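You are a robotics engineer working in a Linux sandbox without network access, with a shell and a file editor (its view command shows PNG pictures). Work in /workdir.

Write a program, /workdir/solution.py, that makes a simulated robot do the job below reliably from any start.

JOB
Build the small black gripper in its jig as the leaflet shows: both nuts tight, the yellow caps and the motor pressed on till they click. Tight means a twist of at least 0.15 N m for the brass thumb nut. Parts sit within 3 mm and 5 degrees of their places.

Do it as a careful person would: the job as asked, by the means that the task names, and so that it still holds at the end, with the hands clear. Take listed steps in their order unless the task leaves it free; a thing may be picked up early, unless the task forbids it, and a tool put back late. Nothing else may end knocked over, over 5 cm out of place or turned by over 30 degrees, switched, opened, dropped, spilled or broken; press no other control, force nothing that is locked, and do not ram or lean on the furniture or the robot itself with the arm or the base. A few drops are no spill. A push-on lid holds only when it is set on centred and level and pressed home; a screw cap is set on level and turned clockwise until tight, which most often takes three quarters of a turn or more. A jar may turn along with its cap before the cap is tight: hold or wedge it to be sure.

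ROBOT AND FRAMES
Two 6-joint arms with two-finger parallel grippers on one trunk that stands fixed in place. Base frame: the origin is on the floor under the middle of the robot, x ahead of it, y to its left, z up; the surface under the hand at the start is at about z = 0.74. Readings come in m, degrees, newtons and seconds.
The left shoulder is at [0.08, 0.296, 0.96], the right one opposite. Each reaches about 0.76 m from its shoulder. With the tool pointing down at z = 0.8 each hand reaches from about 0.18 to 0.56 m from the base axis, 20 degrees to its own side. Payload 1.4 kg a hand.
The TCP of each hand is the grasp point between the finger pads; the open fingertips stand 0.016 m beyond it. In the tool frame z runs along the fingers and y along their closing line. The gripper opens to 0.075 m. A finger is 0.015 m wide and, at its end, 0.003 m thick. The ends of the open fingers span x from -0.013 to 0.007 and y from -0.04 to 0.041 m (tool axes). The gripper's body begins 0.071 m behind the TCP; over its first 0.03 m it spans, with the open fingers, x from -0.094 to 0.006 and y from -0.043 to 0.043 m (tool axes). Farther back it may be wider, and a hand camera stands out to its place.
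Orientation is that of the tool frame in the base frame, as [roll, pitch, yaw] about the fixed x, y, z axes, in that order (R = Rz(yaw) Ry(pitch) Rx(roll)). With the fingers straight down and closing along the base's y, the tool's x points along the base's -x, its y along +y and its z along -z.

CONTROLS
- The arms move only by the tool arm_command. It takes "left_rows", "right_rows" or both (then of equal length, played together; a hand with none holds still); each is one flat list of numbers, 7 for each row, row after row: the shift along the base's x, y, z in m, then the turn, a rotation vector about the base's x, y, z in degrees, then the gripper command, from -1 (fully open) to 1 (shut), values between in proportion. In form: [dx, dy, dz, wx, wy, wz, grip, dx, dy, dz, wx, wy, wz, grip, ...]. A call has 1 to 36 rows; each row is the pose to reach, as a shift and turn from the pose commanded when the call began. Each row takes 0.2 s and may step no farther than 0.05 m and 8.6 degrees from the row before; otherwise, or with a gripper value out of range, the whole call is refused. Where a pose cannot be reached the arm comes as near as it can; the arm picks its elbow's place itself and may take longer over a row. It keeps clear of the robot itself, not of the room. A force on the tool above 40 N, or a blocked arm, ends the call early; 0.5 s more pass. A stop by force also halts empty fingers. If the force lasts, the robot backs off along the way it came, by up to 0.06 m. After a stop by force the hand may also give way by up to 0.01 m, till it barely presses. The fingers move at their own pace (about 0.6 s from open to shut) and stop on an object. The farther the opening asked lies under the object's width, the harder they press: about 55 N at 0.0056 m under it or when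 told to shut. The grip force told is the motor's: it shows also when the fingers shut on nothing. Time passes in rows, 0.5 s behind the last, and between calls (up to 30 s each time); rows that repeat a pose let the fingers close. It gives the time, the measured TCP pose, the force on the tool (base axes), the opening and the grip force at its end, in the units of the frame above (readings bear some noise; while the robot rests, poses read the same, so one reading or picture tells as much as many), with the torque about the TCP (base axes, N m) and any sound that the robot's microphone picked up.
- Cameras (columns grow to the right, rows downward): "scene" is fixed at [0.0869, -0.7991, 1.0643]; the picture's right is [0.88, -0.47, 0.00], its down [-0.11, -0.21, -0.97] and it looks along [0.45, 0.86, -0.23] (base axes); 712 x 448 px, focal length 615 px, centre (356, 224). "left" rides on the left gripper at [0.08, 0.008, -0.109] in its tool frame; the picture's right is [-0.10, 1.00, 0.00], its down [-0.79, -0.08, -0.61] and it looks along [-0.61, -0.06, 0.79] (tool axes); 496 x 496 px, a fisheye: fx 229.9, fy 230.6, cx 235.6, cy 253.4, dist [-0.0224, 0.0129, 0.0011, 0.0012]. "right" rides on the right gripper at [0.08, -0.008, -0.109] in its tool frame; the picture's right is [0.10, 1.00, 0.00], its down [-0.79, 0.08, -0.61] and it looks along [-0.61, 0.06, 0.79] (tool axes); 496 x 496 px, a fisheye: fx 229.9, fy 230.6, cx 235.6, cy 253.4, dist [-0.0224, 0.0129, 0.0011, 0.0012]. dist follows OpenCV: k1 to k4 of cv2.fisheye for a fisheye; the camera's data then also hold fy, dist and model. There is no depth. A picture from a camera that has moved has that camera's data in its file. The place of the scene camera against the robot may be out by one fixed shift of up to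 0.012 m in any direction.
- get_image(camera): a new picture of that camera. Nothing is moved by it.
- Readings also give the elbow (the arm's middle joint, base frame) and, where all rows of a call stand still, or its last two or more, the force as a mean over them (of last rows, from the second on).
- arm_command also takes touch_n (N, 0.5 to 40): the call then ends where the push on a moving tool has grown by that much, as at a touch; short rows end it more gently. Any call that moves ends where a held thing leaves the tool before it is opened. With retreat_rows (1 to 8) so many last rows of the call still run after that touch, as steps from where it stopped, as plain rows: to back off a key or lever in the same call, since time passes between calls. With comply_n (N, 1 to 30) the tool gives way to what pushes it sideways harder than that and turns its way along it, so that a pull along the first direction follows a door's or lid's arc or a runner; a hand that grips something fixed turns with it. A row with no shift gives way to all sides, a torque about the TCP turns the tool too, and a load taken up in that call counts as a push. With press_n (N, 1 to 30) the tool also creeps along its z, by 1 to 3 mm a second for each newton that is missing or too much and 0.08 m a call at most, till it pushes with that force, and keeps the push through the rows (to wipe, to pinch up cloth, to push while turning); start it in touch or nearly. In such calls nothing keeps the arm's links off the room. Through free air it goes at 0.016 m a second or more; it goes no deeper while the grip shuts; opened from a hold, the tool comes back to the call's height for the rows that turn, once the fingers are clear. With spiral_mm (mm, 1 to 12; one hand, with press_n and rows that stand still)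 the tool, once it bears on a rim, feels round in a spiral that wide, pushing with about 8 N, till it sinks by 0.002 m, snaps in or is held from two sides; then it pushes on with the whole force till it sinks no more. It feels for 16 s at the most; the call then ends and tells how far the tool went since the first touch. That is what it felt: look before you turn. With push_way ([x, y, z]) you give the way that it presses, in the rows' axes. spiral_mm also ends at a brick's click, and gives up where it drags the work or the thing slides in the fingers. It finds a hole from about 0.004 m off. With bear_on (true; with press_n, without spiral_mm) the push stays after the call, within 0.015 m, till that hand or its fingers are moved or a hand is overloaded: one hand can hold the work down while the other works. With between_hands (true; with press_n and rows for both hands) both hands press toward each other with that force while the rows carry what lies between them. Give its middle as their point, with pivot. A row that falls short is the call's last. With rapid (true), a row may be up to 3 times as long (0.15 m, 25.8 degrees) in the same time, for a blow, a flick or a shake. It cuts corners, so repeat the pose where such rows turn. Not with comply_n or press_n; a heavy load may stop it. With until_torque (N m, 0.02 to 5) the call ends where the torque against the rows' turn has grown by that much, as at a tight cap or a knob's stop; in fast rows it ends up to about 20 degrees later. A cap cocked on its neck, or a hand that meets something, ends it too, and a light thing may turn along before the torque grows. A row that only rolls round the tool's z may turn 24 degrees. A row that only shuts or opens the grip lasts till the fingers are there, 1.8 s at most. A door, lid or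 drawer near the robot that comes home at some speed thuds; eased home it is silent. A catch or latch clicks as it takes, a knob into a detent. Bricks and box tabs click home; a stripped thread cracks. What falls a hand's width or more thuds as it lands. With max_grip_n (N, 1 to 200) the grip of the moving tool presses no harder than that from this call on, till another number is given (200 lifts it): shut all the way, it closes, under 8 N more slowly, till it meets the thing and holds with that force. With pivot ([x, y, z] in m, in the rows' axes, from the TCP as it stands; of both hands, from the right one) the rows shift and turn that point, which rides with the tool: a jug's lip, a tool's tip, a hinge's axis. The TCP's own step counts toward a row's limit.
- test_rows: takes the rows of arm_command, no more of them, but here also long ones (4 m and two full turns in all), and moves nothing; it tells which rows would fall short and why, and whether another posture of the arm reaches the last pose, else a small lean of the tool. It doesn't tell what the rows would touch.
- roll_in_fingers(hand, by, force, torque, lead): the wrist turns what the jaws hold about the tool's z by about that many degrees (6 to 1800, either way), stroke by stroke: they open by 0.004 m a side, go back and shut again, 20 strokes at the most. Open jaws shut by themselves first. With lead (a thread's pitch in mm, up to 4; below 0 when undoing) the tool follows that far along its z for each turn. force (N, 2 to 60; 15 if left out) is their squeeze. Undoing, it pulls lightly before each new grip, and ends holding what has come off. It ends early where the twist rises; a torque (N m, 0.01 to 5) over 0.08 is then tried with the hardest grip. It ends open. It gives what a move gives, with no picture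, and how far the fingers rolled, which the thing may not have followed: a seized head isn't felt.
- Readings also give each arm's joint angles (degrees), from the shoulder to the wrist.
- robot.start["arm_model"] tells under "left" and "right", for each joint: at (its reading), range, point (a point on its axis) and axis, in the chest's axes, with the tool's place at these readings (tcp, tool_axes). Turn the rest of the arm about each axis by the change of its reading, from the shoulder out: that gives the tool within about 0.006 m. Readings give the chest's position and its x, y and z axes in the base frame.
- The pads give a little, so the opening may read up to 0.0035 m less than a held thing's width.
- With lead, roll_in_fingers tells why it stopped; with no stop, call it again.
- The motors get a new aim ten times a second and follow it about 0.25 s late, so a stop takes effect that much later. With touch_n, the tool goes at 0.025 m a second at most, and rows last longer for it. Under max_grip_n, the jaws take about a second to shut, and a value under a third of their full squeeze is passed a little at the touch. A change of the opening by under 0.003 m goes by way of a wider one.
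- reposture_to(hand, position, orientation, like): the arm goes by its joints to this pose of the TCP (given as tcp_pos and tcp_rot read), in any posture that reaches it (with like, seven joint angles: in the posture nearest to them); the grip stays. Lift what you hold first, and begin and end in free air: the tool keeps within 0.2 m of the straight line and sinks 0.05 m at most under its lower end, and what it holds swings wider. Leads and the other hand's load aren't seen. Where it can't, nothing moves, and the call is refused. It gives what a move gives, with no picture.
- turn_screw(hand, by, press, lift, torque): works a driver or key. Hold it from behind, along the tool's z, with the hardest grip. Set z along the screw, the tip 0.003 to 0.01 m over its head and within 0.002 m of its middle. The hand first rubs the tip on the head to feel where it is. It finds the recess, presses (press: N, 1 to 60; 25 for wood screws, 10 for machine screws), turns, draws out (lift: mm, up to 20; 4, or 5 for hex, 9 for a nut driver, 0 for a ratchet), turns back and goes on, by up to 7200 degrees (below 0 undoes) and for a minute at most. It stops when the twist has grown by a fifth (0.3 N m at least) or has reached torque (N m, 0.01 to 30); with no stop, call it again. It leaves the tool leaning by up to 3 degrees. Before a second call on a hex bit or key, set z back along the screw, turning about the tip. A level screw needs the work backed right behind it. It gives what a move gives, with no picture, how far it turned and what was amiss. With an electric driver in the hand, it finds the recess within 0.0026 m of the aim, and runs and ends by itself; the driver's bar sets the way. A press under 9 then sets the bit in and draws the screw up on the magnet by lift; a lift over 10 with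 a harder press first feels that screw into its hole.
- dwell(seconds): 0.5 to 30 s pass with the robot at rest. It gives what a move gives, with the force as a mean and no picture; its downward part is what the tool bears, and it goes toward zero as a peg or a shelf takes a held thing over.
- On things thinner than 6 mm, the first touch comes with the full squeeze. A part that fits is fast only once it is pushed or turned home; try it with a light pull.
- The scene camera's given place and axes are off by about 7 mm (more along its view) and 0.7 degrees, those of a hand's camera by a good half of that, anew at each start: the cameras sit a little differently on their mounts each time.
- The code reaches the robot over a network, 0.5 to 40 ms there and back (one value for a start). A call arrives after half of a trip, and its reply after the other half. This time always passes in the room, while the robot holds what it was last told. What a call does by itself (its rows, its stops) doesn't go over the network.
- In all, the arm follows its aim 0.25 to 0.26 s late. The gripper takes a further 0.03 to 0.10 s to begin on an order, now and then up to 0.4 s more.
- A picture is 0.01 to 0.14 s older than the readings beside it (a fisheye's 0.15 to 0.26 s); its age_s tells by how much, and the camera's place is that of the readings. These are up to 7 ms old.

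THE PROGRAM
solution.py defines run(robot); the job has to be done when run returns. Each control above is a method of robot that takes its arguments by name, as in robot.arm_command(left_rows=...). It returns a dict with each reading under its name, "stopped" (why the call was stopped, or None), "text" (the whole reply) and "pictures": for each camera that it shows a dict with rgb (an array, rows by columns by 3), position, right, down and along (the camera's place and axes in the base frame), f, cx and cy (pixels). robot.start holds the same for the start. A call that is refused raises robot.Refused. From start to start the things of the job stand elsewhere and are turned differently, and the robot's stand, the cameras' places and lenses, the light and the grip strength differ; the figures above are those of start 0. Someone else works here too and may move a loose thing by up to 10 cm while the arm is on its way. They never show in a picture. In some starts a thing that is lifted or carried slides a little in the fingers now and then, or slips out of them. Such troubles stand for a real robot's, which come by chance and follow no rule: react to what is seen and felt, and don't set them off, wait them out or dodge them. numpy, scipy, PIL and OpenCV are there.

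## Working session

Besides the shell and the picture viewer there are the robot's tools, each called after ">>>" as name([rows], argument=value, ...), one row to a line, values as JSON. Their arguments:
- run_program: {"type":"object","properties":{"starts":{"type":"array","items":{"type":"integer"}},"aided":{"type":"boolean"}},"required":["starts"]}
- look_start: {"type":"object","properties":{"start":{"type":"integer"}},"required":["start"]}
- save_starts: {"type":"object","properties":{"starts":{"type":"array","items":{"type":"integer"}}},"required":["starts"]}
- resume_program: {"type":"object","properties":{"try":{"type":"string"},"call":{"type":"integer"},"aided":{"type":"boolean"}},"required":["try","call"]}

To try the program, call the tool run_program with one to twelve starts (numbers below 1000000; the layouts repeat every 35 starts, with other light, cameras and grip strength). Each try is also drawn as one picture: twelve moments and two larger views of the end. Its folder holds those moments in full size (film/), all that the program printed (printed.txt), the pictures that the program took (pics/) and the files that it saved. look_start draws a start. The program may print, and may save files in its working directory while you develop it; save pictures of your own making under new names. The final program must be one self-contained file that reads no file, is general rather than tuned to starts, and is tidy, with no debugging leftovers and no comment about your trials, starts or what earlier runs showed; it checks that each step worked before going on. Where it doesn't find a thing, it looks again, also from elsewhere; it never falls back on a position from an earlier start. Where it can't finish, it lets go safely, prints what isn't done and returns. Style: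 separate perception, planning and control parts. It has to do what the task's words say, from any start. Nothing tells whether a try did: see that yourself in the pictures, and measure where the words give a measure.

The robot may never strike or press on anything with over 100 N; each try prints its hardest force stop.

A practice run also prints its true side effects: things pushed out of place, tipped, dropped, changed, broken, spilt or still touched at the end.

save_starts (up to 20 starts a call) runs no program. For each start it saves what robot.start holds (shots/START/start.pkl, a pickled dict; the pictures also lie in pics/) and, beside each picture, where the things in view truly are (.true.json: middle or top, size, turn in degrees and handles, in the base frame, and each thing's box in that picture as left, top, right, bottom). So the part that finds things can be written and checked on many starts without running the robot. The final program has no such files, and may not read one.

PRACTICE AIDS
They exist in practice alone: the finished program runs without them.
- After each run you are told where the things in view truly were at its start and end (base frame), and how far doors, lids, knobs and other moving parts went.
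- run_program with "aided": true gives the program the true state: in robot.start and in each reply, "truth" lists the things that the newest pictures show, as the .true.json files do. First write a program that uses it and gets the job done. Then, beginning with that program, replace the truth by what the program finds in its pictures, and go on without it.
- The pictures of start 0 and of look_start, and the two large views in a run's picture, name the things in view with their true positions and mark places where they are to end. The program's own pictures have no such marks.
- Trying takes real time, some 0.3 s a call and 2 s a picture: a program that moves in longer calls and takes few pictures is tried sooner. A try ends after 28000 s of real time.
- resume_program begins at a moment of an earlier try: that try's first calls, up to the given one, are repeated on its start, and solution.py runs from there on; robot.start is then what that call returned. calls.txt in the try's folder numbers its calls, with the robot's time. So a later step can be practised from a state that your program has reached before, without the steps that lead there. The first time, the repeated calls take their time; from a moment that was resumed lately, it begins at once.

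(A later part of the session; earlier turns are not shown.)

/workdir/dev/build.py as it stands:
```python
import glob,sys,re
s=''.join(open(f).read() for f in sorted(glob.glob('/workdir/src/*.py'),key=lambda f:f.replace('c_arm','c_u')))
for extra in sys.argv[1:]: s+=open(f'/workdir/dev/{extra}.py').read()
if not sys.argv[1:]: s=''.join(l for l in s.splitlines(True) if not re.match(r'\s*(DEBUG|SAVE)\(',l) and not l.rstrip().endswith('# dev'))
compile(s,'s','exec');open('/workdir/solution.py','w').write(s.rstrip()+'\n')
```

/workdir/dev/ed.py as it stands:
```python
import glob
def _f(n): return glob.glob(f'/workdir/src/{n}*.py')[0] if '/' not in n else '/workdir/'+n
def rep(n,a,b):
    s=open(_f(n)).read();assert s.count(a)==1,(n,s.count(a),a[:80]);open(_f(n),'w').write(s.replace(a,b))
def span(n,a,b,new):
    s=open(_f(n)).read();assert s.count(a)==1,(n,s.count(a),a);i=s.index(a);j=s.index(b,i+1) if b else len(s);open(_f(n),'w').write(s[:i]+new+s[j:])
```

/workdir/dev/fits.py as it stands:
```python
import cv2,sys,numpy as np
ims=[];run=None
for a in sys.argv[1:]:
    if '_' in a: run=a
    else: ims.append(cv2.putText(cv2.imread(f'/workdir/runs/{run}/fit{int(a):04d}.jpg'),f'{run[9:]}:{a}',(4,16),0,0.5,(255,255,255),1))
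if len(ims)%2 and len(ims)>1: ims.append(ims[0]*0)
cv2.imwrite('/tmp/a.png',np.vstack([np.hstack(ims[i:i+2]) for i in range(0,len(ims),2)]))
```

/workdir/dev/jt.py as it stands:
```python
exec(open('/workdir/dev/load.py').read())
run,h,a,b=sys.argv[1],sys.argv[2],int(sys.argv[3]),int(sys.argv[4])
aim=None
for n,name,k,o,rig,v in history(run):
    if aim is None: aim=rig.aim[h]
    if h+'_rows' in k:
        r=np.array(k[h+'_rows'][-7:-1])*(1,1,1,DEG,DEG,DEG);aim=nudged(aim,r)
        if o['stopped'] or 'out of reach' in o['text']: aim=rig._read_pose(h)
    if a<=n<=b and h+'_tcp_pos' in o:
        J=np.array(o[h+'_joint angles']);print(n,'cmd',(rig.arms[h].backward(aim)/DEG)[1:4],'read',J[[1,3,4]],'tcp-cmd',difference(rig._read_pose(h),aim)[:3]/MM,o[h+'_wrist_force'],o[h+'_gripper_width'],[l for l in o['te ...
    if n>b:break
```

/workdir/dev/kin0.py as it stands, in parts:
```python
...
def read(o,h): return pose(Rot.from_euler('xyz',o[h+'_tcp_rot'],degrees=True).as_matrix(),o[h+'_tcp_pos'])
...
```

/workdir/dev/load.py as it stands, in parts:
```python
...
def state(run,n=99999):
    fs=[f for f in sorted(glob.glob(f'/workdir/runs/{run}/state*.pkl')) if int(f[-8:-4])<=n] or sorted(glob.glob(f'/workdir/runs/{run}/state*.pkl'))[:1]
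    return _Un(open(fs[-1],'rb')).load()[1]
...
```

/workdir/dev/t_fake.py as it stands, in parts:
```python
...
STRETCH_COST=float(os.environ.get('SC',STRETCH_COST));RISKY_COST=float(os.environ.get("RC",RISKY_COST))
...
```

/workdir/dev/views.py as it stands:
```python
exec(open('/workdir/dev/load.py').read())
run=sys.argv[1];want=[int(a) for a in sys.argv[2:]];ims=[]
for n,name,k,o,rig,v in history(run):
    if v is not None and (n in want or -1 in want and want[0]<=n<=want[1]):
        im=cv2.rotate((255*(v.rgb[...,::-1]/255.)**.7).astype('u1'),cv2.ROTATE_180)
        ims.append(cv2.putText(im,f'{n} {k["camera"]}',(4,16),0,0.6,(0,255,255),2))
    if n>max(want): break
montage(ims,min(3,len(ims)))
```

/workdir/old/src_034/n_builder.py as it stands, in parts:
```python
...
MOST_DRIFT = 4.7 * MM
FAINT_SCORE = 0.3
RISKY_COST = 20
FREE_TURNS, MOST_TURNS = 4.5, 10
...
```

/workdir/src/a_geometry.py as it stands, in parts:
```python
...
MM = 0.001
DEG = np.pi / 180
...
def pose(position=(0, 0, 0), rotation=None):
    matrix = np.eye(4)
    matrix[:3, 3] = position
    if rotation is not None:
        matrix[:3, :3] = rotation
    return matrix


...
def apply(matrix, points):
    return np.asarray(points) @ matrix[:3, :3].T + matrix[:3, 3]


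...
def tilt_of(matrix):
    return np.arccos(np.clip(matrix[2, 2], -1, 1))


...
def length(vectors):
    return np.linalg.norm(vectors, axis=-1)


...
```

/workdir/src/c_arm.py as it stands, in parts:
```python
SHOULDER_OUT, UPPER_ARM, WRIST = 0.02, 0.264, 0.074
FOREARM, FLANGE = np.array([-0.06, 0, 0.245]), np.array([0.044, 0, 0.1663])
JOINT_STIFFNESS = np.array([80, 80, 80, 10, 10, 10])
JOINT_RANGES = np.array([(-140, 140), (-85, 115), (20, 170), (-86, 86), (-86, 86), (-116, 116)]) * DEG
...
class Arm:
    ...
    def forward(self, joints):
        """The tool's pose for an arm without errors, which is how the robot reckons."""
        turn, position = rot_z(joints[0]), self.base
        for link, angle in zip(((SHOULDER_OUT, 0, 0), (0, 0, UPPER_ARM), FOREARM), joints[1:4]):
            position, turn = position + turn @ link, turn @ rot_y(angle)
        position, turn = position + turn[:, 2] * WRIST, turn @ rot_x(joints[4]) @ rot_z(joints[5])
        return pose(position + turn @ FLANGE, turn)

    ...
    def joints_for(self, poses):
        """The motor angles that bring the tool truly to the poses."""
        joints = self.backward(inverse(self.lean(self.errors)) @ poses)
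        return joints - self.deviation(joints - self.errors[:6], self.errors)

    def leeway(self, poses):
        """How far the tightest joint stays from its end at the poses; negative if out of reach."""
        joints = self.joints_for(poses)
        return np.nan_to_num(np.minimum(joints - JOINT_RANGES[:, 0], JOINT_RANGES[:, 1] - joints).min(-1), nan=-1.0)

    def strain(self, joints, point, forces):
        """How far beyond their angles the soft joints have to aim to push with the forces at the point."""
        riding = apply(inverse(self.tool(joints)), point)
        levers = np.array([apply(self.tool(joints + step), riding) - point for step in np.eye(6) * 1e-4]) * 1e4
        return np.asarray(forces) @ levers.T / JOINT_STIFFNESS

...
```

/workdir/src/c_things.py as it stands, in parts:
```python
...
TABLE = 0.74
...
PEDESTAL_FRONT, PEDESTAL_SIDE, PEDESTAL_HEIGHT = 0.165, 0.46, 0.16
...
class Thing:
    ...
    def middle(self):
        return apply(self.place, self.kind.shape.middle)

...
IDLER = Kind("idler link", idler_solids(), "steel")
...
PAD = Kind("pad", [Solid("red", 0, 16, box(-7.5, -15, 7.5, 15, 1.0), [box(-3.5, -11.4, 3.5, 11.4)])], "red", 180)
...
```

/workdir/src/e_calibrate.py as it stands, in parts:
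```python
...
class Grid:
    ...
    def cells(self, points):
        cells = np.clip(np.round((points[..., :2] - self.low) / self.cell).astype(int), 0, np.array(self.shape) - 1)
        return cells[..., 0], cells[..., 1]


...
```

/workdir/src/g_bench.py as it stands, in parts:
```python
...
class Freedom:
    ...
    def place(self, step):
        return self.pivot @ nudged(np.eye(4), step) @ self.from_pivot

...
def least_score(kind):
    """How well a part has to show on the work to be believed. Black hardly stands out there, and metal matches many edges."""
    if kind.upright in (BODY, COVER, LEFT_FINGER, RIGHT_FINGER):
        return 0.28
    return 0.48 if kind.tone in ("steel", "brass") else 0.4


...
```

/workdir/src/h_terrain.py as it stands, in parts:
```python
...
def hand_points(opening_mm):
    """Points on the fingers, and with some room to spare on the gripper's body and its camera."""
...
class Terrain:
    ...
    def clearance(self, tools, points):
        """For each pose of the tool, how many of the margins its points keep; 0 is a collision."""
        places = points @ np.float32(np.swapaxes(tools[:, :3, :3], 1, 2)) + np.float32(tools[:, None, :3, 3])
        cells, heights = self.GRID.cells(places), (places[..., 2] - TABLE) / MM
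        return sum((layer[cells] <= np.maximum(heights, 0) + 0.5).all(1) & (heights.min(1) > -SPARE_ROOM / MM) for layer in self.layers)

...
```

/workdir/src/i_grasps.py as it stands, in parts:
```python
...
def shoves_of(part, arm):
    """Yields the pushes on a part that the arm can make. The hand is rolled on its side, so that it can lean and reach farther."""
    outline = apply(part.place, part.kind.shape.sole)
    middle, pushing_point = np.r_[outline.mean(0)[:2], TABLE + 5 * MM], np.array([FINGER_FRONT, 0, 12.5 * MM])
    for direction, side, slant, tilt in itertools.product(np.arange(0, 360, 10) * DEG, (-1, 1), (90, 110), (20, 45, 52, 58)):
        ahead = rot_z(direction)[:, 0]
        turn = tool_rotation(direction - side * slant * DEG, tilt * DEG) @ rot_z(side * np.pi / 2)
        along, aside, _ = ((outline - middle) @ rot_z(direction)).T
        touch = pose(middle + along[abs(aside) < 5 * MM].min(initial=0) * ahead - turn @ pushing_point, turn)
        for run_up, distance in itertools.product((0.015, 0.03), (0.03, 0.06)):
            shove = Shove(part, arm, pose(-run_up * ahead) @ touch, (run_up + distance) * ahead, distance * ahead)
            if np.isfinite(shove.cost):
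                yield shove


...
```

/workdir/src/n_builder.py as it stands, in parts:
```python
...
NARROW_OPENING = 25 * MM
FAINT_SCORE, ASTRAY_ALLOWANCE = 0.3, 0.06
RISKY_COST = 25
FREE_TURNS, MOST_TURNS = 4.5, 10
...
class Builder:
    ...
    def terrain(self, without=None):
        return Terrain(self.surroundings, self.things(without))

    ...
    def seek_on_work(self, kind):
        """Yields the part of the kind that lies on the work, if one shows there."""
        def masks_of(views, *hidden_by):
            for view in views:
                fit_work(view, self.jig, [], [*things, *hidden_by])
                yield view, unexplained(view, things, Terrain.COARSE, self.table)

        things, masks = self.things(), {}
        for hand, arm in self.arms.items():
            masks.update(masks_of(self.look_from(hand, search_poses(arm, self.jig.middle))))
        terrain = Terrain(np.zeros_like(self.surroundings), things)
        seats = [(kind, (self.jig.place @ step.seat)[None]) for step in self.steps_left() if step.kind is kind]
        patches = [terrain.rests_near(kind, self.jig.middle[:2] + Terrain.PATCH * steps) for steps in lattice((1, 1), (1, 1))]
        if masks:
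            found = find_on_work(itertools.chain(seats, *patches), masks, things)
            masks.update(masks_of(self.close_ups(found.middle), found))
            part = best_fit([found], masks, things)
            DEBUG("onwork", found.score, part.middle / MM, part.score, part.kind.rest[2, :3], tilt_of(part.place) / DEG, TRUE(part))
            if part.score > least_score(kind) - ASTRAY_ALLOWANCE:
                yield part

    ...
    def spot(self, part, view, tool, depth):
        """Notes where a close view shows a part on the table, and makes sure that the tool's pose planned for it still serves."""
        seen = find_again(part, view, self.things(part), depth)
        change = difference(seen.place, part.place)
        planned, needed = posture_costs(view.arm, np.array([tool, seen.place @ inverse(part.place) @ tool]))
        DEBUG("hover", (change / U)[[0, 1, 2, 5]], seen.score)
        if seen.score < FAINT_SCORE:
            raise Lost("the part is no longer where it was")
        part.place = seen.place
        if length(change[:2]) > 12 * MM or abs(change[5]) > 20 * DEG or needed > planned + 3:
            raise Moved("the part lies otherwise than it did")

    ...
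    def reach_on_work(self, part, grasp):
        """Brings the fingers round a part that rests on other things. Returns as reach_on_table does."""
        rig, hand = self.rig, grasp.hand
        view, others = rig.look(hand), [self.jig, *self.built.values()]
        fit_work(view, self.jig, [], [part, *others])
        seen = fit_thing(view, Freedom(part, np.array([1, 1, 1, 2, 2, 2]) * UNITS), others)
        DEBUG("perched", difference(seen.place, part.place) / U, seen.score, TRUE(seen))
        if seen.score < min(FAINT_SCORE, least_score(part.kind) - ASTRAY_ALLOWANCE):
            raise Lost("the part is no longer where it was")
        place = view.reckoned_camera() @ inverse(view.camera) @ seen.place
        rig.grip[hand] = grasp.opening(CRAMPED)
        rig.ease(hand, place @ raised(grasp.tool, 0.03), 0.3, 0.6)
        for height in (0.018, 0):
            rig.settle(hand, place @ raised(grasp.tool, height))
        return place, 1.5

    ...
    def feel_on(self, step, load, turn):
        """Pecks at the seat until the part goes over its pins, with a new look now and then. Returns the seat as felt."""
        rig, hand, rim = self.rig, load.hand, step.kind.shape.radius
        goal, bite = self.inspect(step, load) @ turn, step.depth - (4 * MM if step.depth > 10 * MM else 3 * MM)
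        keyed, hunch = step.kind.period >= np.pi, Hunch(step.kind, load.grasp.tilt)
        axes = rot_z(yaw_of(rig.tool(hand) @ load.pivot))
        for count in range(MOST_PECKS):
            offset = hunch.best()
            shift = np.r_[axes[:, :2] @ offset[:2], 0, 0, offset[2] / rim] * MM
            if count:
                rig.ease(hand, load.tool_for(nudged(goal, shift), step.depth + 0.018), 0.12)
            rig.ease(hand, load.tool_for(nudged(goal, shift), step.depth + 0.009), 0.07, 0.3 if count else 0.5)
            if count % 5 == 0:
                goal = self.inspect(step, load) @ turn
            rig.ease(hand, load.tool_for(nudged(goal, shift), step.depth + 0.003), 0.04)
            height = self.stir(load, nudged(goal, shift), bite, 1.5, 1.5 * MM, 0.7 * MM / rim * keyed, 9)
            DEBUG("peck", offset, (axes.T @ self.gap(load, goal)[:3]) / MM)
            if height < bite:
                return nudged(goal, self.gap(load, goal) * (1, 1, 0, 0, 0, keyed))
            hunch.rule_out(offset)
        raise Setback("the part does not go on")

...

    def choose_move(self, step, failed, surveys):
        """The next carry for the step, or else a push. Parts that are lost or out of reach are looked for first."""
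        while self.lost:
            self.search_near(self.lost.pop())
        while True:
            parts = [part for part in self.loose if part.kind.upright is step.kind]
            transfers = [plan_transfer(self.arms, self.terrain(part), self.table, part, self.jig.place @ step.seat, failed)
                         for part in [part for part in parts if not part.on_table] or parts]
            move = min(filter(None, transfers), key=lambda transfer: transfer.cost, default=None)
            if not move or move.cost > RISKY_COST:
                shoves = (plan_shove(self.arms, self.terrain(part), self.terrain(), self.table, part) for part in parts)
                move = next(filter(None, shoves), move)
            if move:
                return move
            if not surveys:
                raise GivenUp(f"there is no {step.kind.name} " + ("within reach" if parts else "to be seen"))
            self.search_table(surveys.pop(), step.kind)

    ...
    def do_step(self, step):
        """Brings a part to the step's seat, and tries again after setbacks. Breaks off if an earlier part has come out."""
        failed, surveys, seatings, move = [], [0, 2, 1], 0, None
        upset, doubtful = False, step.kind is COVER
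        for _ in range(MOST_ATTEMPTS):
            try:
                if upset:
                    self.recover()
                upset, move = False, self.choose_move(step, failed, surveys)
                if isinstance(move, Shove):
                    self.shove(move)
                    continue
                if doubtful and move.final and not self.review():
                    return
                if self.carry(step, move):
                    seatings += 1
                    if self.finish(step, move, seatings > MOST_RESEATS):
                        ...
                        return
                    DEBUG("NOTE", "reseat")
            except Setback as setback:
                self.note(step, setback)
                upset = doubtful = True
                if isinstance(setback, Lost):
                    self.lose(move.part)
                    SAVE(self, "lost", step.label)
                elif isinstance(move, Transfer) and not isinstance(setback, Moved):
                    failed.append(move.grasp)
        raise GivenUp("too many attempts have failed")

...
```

View /tmp/a.png

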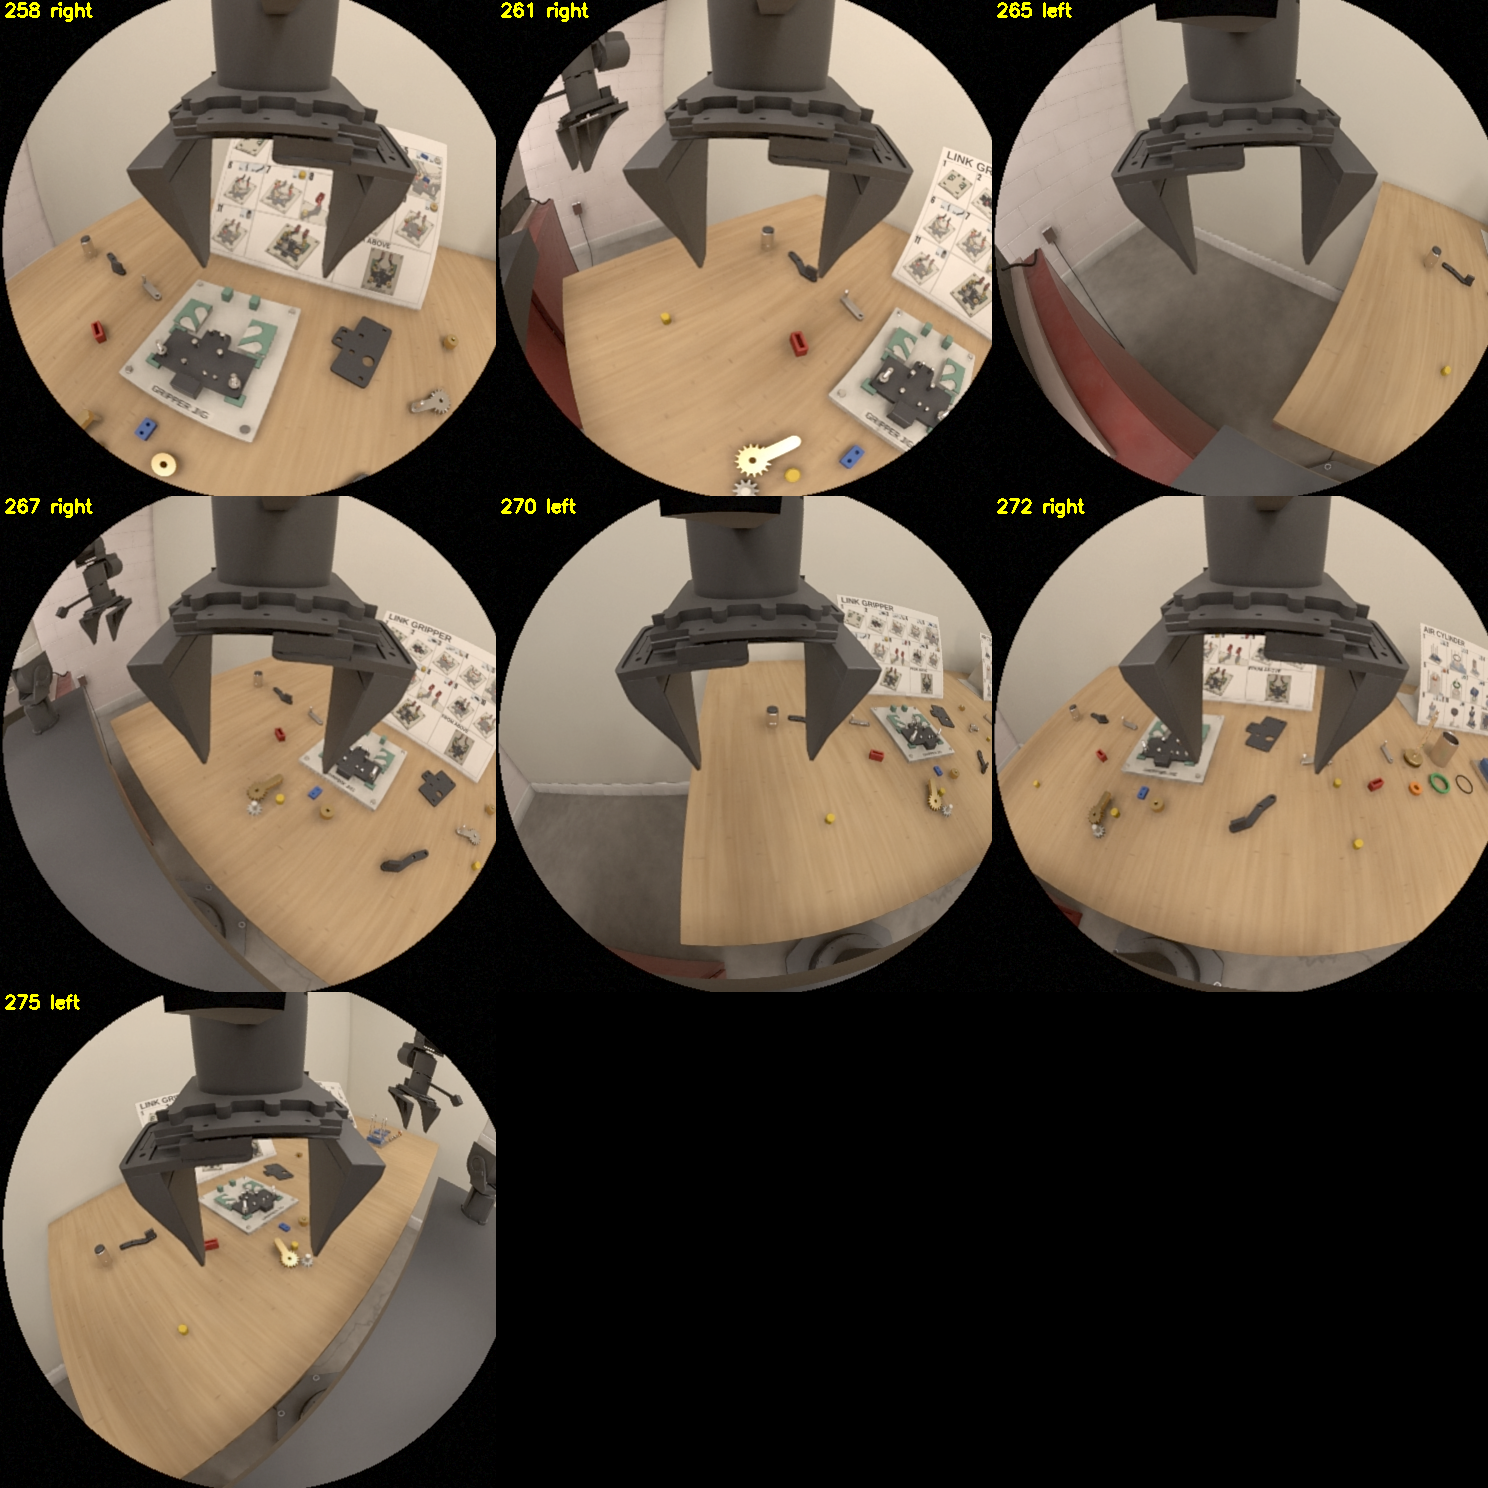

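```bash
cd /workdir && cat > /tmp/e.py <<'E'
exec(open('dev/ed.py').read())
rep('n_','FAINT_SCORE, ASTRAY_ALLOWANCE = 0.3, 0.06\n','FAINT_SCORE = 0.3\n')
rep('n_','if part.score > least_score(kind) - ASTRAY_ALLOWANCE:','if part.score > least_score(kind):')
rep('n_','min(FAINT_SCORE, least_score(part.kind) - ASTRAY_ALLOWANCE)','0.8 * least_score(part.kind)')
rep('n_','                elif isinstance(move, Transfer) and not','                if isinstance(move, Transfer) and not')
rep('n_','''            if count % 5 == 0:
''','''            if count % (2 if step.kind is PAD else 5) == 0:  # a pad drags its finger about
''')
span('c_arm','    def leeway(self, poses):','    def strain(','''    def camera_places(self, joints):
        """Where the robot reckons the hand's camera to be, for any number of postures."""
        def turned(a, b, joint):
            cos, sin = np.cos(joints[..., joint]), np.sin(joints[..., joint])
            return a * cos - b * sin, a * sin + b * cos

        x, y, z = FLANGE + self.drawn_mount[:3, 3]
        x, y = turned(x, y, 5)
        y, z = turned(y, z, 4)
        for link, joint in (((0, 0, WRIST), 3), (FOREARM, 2), ((0, 0, UPPER_ARM), 1)):
            z, x = turned(z + link[2], x + link[0], joint)
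        return self.base + np.stack([*turned(x + SHOULDER_OUT, y, 0), z], -1)

    def leeway(self, poses):
        """How far the tightest joint stays from its end at the poses; negative if out of reach.

        The room between the hand's camera and the robot's pedestal counts too, 2 mm for a degree.
        """
        joints = self.joints_for(poses)
        room = (abs(self.camera_places(joints)) - (PEDESTAL_FRONT, PEDESTAL_SIDE, TABLE + PEDESTAL_HEIGHT)).max(-1) - CAMERA_SIZE
        from_ends = np.minimum(joints - JOINT_RANGES[:, 0], JOINT_RANGES[:, 1] - joints).min(-1)
        return np.nan_to_num(np.minimum(from_ends, room * DEG / (2 * MM)), nan=-1.0)

''')
rep('c_arm','SHOULDER_OUT, UPPER_ARM, WRIST = 0.02, 0.264, 0.074\n','SHOULDER_OUT, UPPER_ARM, WRIST, CAMERA_SIZE = 0.02, 0.264, 0.074, 0.028\n')
E
python /tmp/e.py; cat > /tmp/t.py <<'E'
exec(open('/workdir/dev/load.py').read())
b=state('035_start102',207);a=b.arms['left'];j=np.array([.3,.5,1.2,.4,.3,.7]);print(a.camera_places(j),(a.forward(j)@a.drawn_mount)[:3,3])
p=[p for p in b.loose if p.kind is IDLER][0];print(p.middle/MM,b.jig.place[:3,3]/MM)
for at in (p.middle,(.7209,-.0261,p.middle[2])):
  p.place=pose(at-p.middle)@p.place;T,W=b.terrain(p),b.terrain();room=T.room(b.table);rows=[]
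  for arm in b.arms.values():
    for s in shoves_of(p,arm):
        tools=np.array([pose(x*s.way)@s.start for x in np.linspace(0,1,12)]);track=apply(p.place,p.kind.shape.sole)+np.linspace(.3,1,8)[:,None,None]*s.shift
        if W.clearance(tools[:1],hand_points(0))[0]>2 and T.clearance(tools,hand_points(0)).min()>2 and room[T.COARSE.cells(track)].min()>0:
            rows.append((round(min(length((p.middle+s.shift-a.base)[:2]) for a in b.arms.values())/MM),round(float(s.cost),1),s.hand,(s.shift[:2]/MM).round().tolist(),round(180-tilt_of(s.start)/DEG),(arm.joints_for(tools[[0,-1]])[:,2]/DEG).round().tolist()))
  print(len(rows));[print(r) for r in sorted(rows)[:12]]
E
python /tmp/t.py; python dev/fits.py 035_start102 206 >/dev/null 2>&1; python dev/views.py 035_start102 212 242 249; python dev/jt.py 035_start102 right 239 249
```

```text
[0.5  0.51 1.06] [0.5  0.51 1.06]
[726.15   4.94 750.75] [539.82 -46.79 750.  ]
11
(692, 10.3, 'left', [-21.0, -56.0], 52, [27.0, 28.0])
(692, 14.0, 'left', [-21.0, -56.0], 52, [24.0, 28.0])
(708, 9.0, 'left', [-15.0, -26.0], 52, [28.0, 37.0])
(712, 3.1, 'left', [-10.0, -28.0], 52, [39.0, 35.0])
(712, 3.1, 'left', [-10.0, -28.0], 52, [39.0, 35.0])
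(712, 10.3, 'left', [-10.0, -28.0], 52, [27.0, 30.0])
(712, 14.0, 'left', [-10.0, -28.0], 52, [24.0, 30.0])
(716, 2.1, 'left', [-5.0, -30.0], 52, [45.0, 37.0])
(716, 2.1, 'left', [-5.0, -30.0], 52, [46.0, 37.0])
(720, 3.6, 'left', [-0.0, -30.0], 52, [51.0, 35.0])
(720, 3.6, 'left', [-0.0, -30.0], 52, [54.0, 35.0])
12
(688, 14.8, 'right', [-30.0, 52.0], 45, [24.0, 40.0])
(695, 11.0, 'right', [-21.0, 56.0], 45, [35.0, 27.0])
(695, 11.0, 'right', [-21.0, 56.0], 45, [35.0, 27.0])
(712, 14.8, 'right', [-15.0, 26.0], 45, [24.0, 36.0])
(715, 4.9, 'right', [-10.0, 28.0], 45, [35.0, 32.0])
(715, 4.9, 'right', [-10.0, 28.0], 45, [35.0, 32.0])
(719, 6.4, 'right', [-5.0, 30.0], 45, [40.0, 31.0])
(719, 6.4, 'right', [-5.0, 30.0], 45, [41.0, 31.0])
(720, 12.1, 'right', [15.0, -26.0], 45, [32.0, 26.0])
(720, 12.1, 'right', [15.0, -26.0], 45, [32.0, 26.0])
(724, 6.8, 'right', [0.0, 30.0], 45, [48.0, 30.0])
(724, 6.8, 'right', [0.0, 30.0], 45, [51.0, 30.0])
239 cmd [69.47 46.66 20.46] read [69.7 46.1 21. ] tcp-cmd [-0.7  0.5 -0.1] [-0.1, 0.8, -0.2] 0.0 []
240 cmd [77.33 36.3  26.78] read [77.3 36.  27. ] tcp-cmd [ 0.54 -1.1   1.72] [-0.7, -0.5, 0.2] 0.0 []
241 cmd [77.33 36.3  26.78] read [77.3 36.  27. ] tcp-cmd [ 0.44 -1.    1.62] [-0.6, 0.8, 0.2] 0.0 []
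243 cmd [77.24 36.1  26.99] read [77.4 35.9 27.1] tcp-cmd [ 0.3 -0.5  0.1] [0.6, -0.1, -0.3] 0.0 []
244 cmd [75.27 34.54 30.14] read [76.3 34.  30.5] tcp-cmd [-1.83 -0.98 -9.2 ] [-2.7, -1.2, -0.9] 0.0 []
245 cmd [73.97 30.23 35.67] read [74.2 30.4 35.5] tcp-cmd [-0.8  -1.3  -3.98] [7.0, 1.9, -1.7] 0.0 []
246 cmd [73.8  31.3  35.03] read [73.8 31.2 35.1] tcp-cmd [-0.6  0.6  0.8] [7.3, 3.0, -0.9] 0.0 []
247 cmd [80.05 30.75 29.61] read [79.6 31.  29.7] tcp-cmd [-0.05 -1.06  3.36] [-0.7, 0.4, 0.8] 0.0 []
248 cmd [80.05 30.75 29.61] read [79.6 31.  29.7] tcp-cmd [-0.05 -0.96  3.36] [0.0, -0.9, 0.4] 0.0 []
```

View /tmp/a.png

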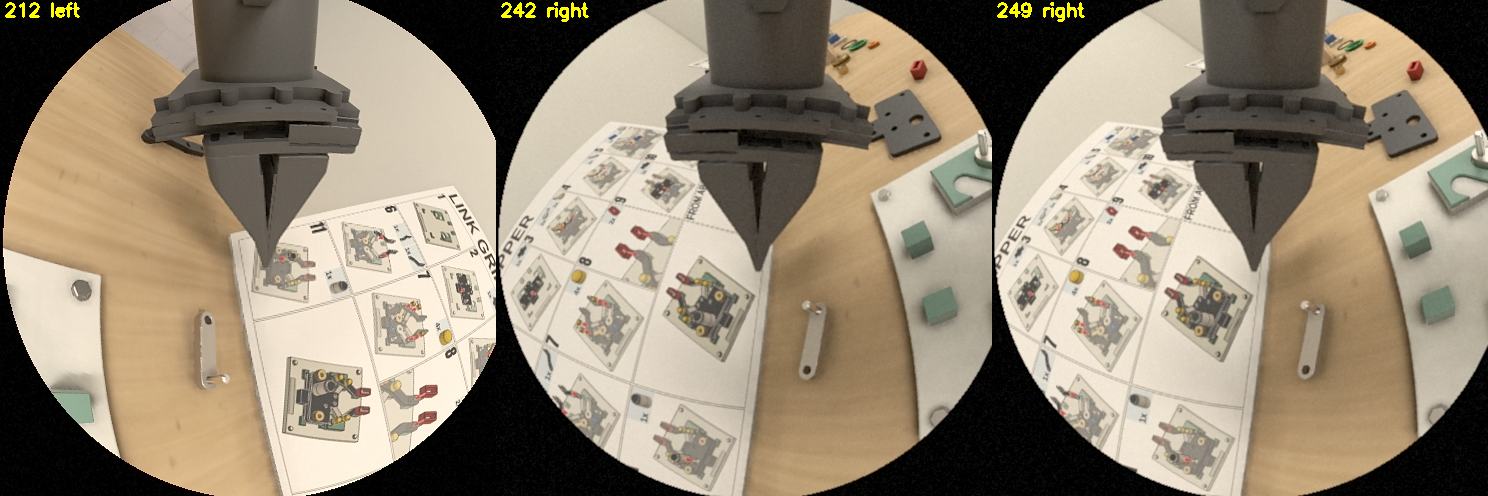

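```bash
cd /workdir && cat > /tmp/e.py <<'E'
exec(open('dev/ed.py').read())
rep('n_','or needed > planned + 3:','or needed > max(planned + 3, STRETCH_COST / 2):')
rep('i_','(20, 45, 52, 58)):','(20, 45, 49, 52, 55, 58)):')
rep('n_','''    def choose_move(self, step, failed, surveys):
        """The next carry for the step, or else a push. Parts that are lost or out of reach are looked for first."""
''','''    def choose_move(self, step, failed, surveys, last_move):
        """The next carry for the step; risky carries take turns with pushes. Parts that are lost or out of reach are looked for."""
''')
rep('n_','if not move or move.cost > RISKY_COST:','if not move or (move.cost > RISKY_COST and not isinstance(last_move, Shove)):')
rep('n_','self.choose_move(step, failed, surveys)','self.choose_move(step, failed, surveys, move)')
E
python /tmp/e.py; export OMP_NUM_THREADS=1 OPENBLAS_NUM_THREADS=1; (python dev/t_fake.py 0 0 035_start102 035_start181 035_start188 034_start67 035_start184 026_start75 034_start156 035_start115 026_start85 035_start194 032_start122 028_start82 028_start72 > /tmp/o0 2>&1 &  python dev/t_fake.py 0 0 035_start100 028_start77 026_start74 034_start151 034_start140 035_start176 028_start88 035_start178 034_start143 034_start154 035_start103 035_start104 035_start101 032_start31 43 > /tmp/o1 2>&1; wait); cat /tmp/o0; echo; cat /tmp/o1; python dev/build.py; python dev/lint.py
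```

```text
035_start102:   left 0.0 55.0 [-25.65 -70.48   0.  ]; near idler link;   right idler link right 5.8 50.0 False 11.4; <idler link t50 e38,102>> sim 1054 cpu 11
035_start181: <steel gear link t50 e98,53> <idler link t50 e148,51> <pad t50 e149,52> sim 1103 cpu 8
035_start188:   right pad right 30.0 54.0 False 19.2; <pad t54 e39,145>> sim 941 cpu 6
034_start67:   left 0.0 55.0 [-25.65 -70.48   0.  ]; near idler link;   right idler link right 5.8 50.0 False 12.1; <idler link t50 e37,102>> sim 1031 cpu 11
035_start184: sim 1027 cpu 8
026_start75: sim 995 cpu 7
034_start156: <pad t50 e63,56> sim 1018 cpu 7
035_start115:   motor left 26.6 57.0 False 23.6; <motor t57 e32,103>> sim 1010 cpu 7
026_start85: sim 1099 cpu 9
035_start194:   right idler link left 5.8 45.0 False 10.4; sim 1098 cpu 8
032_start122: sim 990 cpu 9
028_start82: sim 1003 cpu 7
028_start72: sim 979 cpu 7

035_start100: sim 929 cpu 7
028_start77: sim 970 cpu 8
026_start74: sim 954 cpu 8
034_start151: sim 892 cpu 6
034_start140: sim 954 cpu 7
035_start176: sim 964 cpu 6
028_start88: sim 1024 cpu 7
035_start178: sim 999 cpu 8
034_start143: sim 967 cpu 7
034_start154: sim 903 cpu 6
035_start103: sim 967 cpu 7
035_start104: sim 1014 cpu 7
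035_start101:   right gear link left 5.8 10.0 False 10.0; sim 985 cpu 10
032_start31:   right gear link left 5.8 10.0 False 10.0; sim 1029 cpu 9
43:   left finger left 6.0 50.0 False 10.0; sim 1030 cpu 10
```

```bash
cd /workdir && ls && cp -r src old/src_036 && python dev/build.py && python dev/lint.py; wc solution.py; md5sum solution.py
```

```text
dev
old
pics
runs
shots
solution.py
src
start0
  2623  16107 134401 solution.py
a31ce2deacb2da80f2492d7b88ff1f32  solution.py
```

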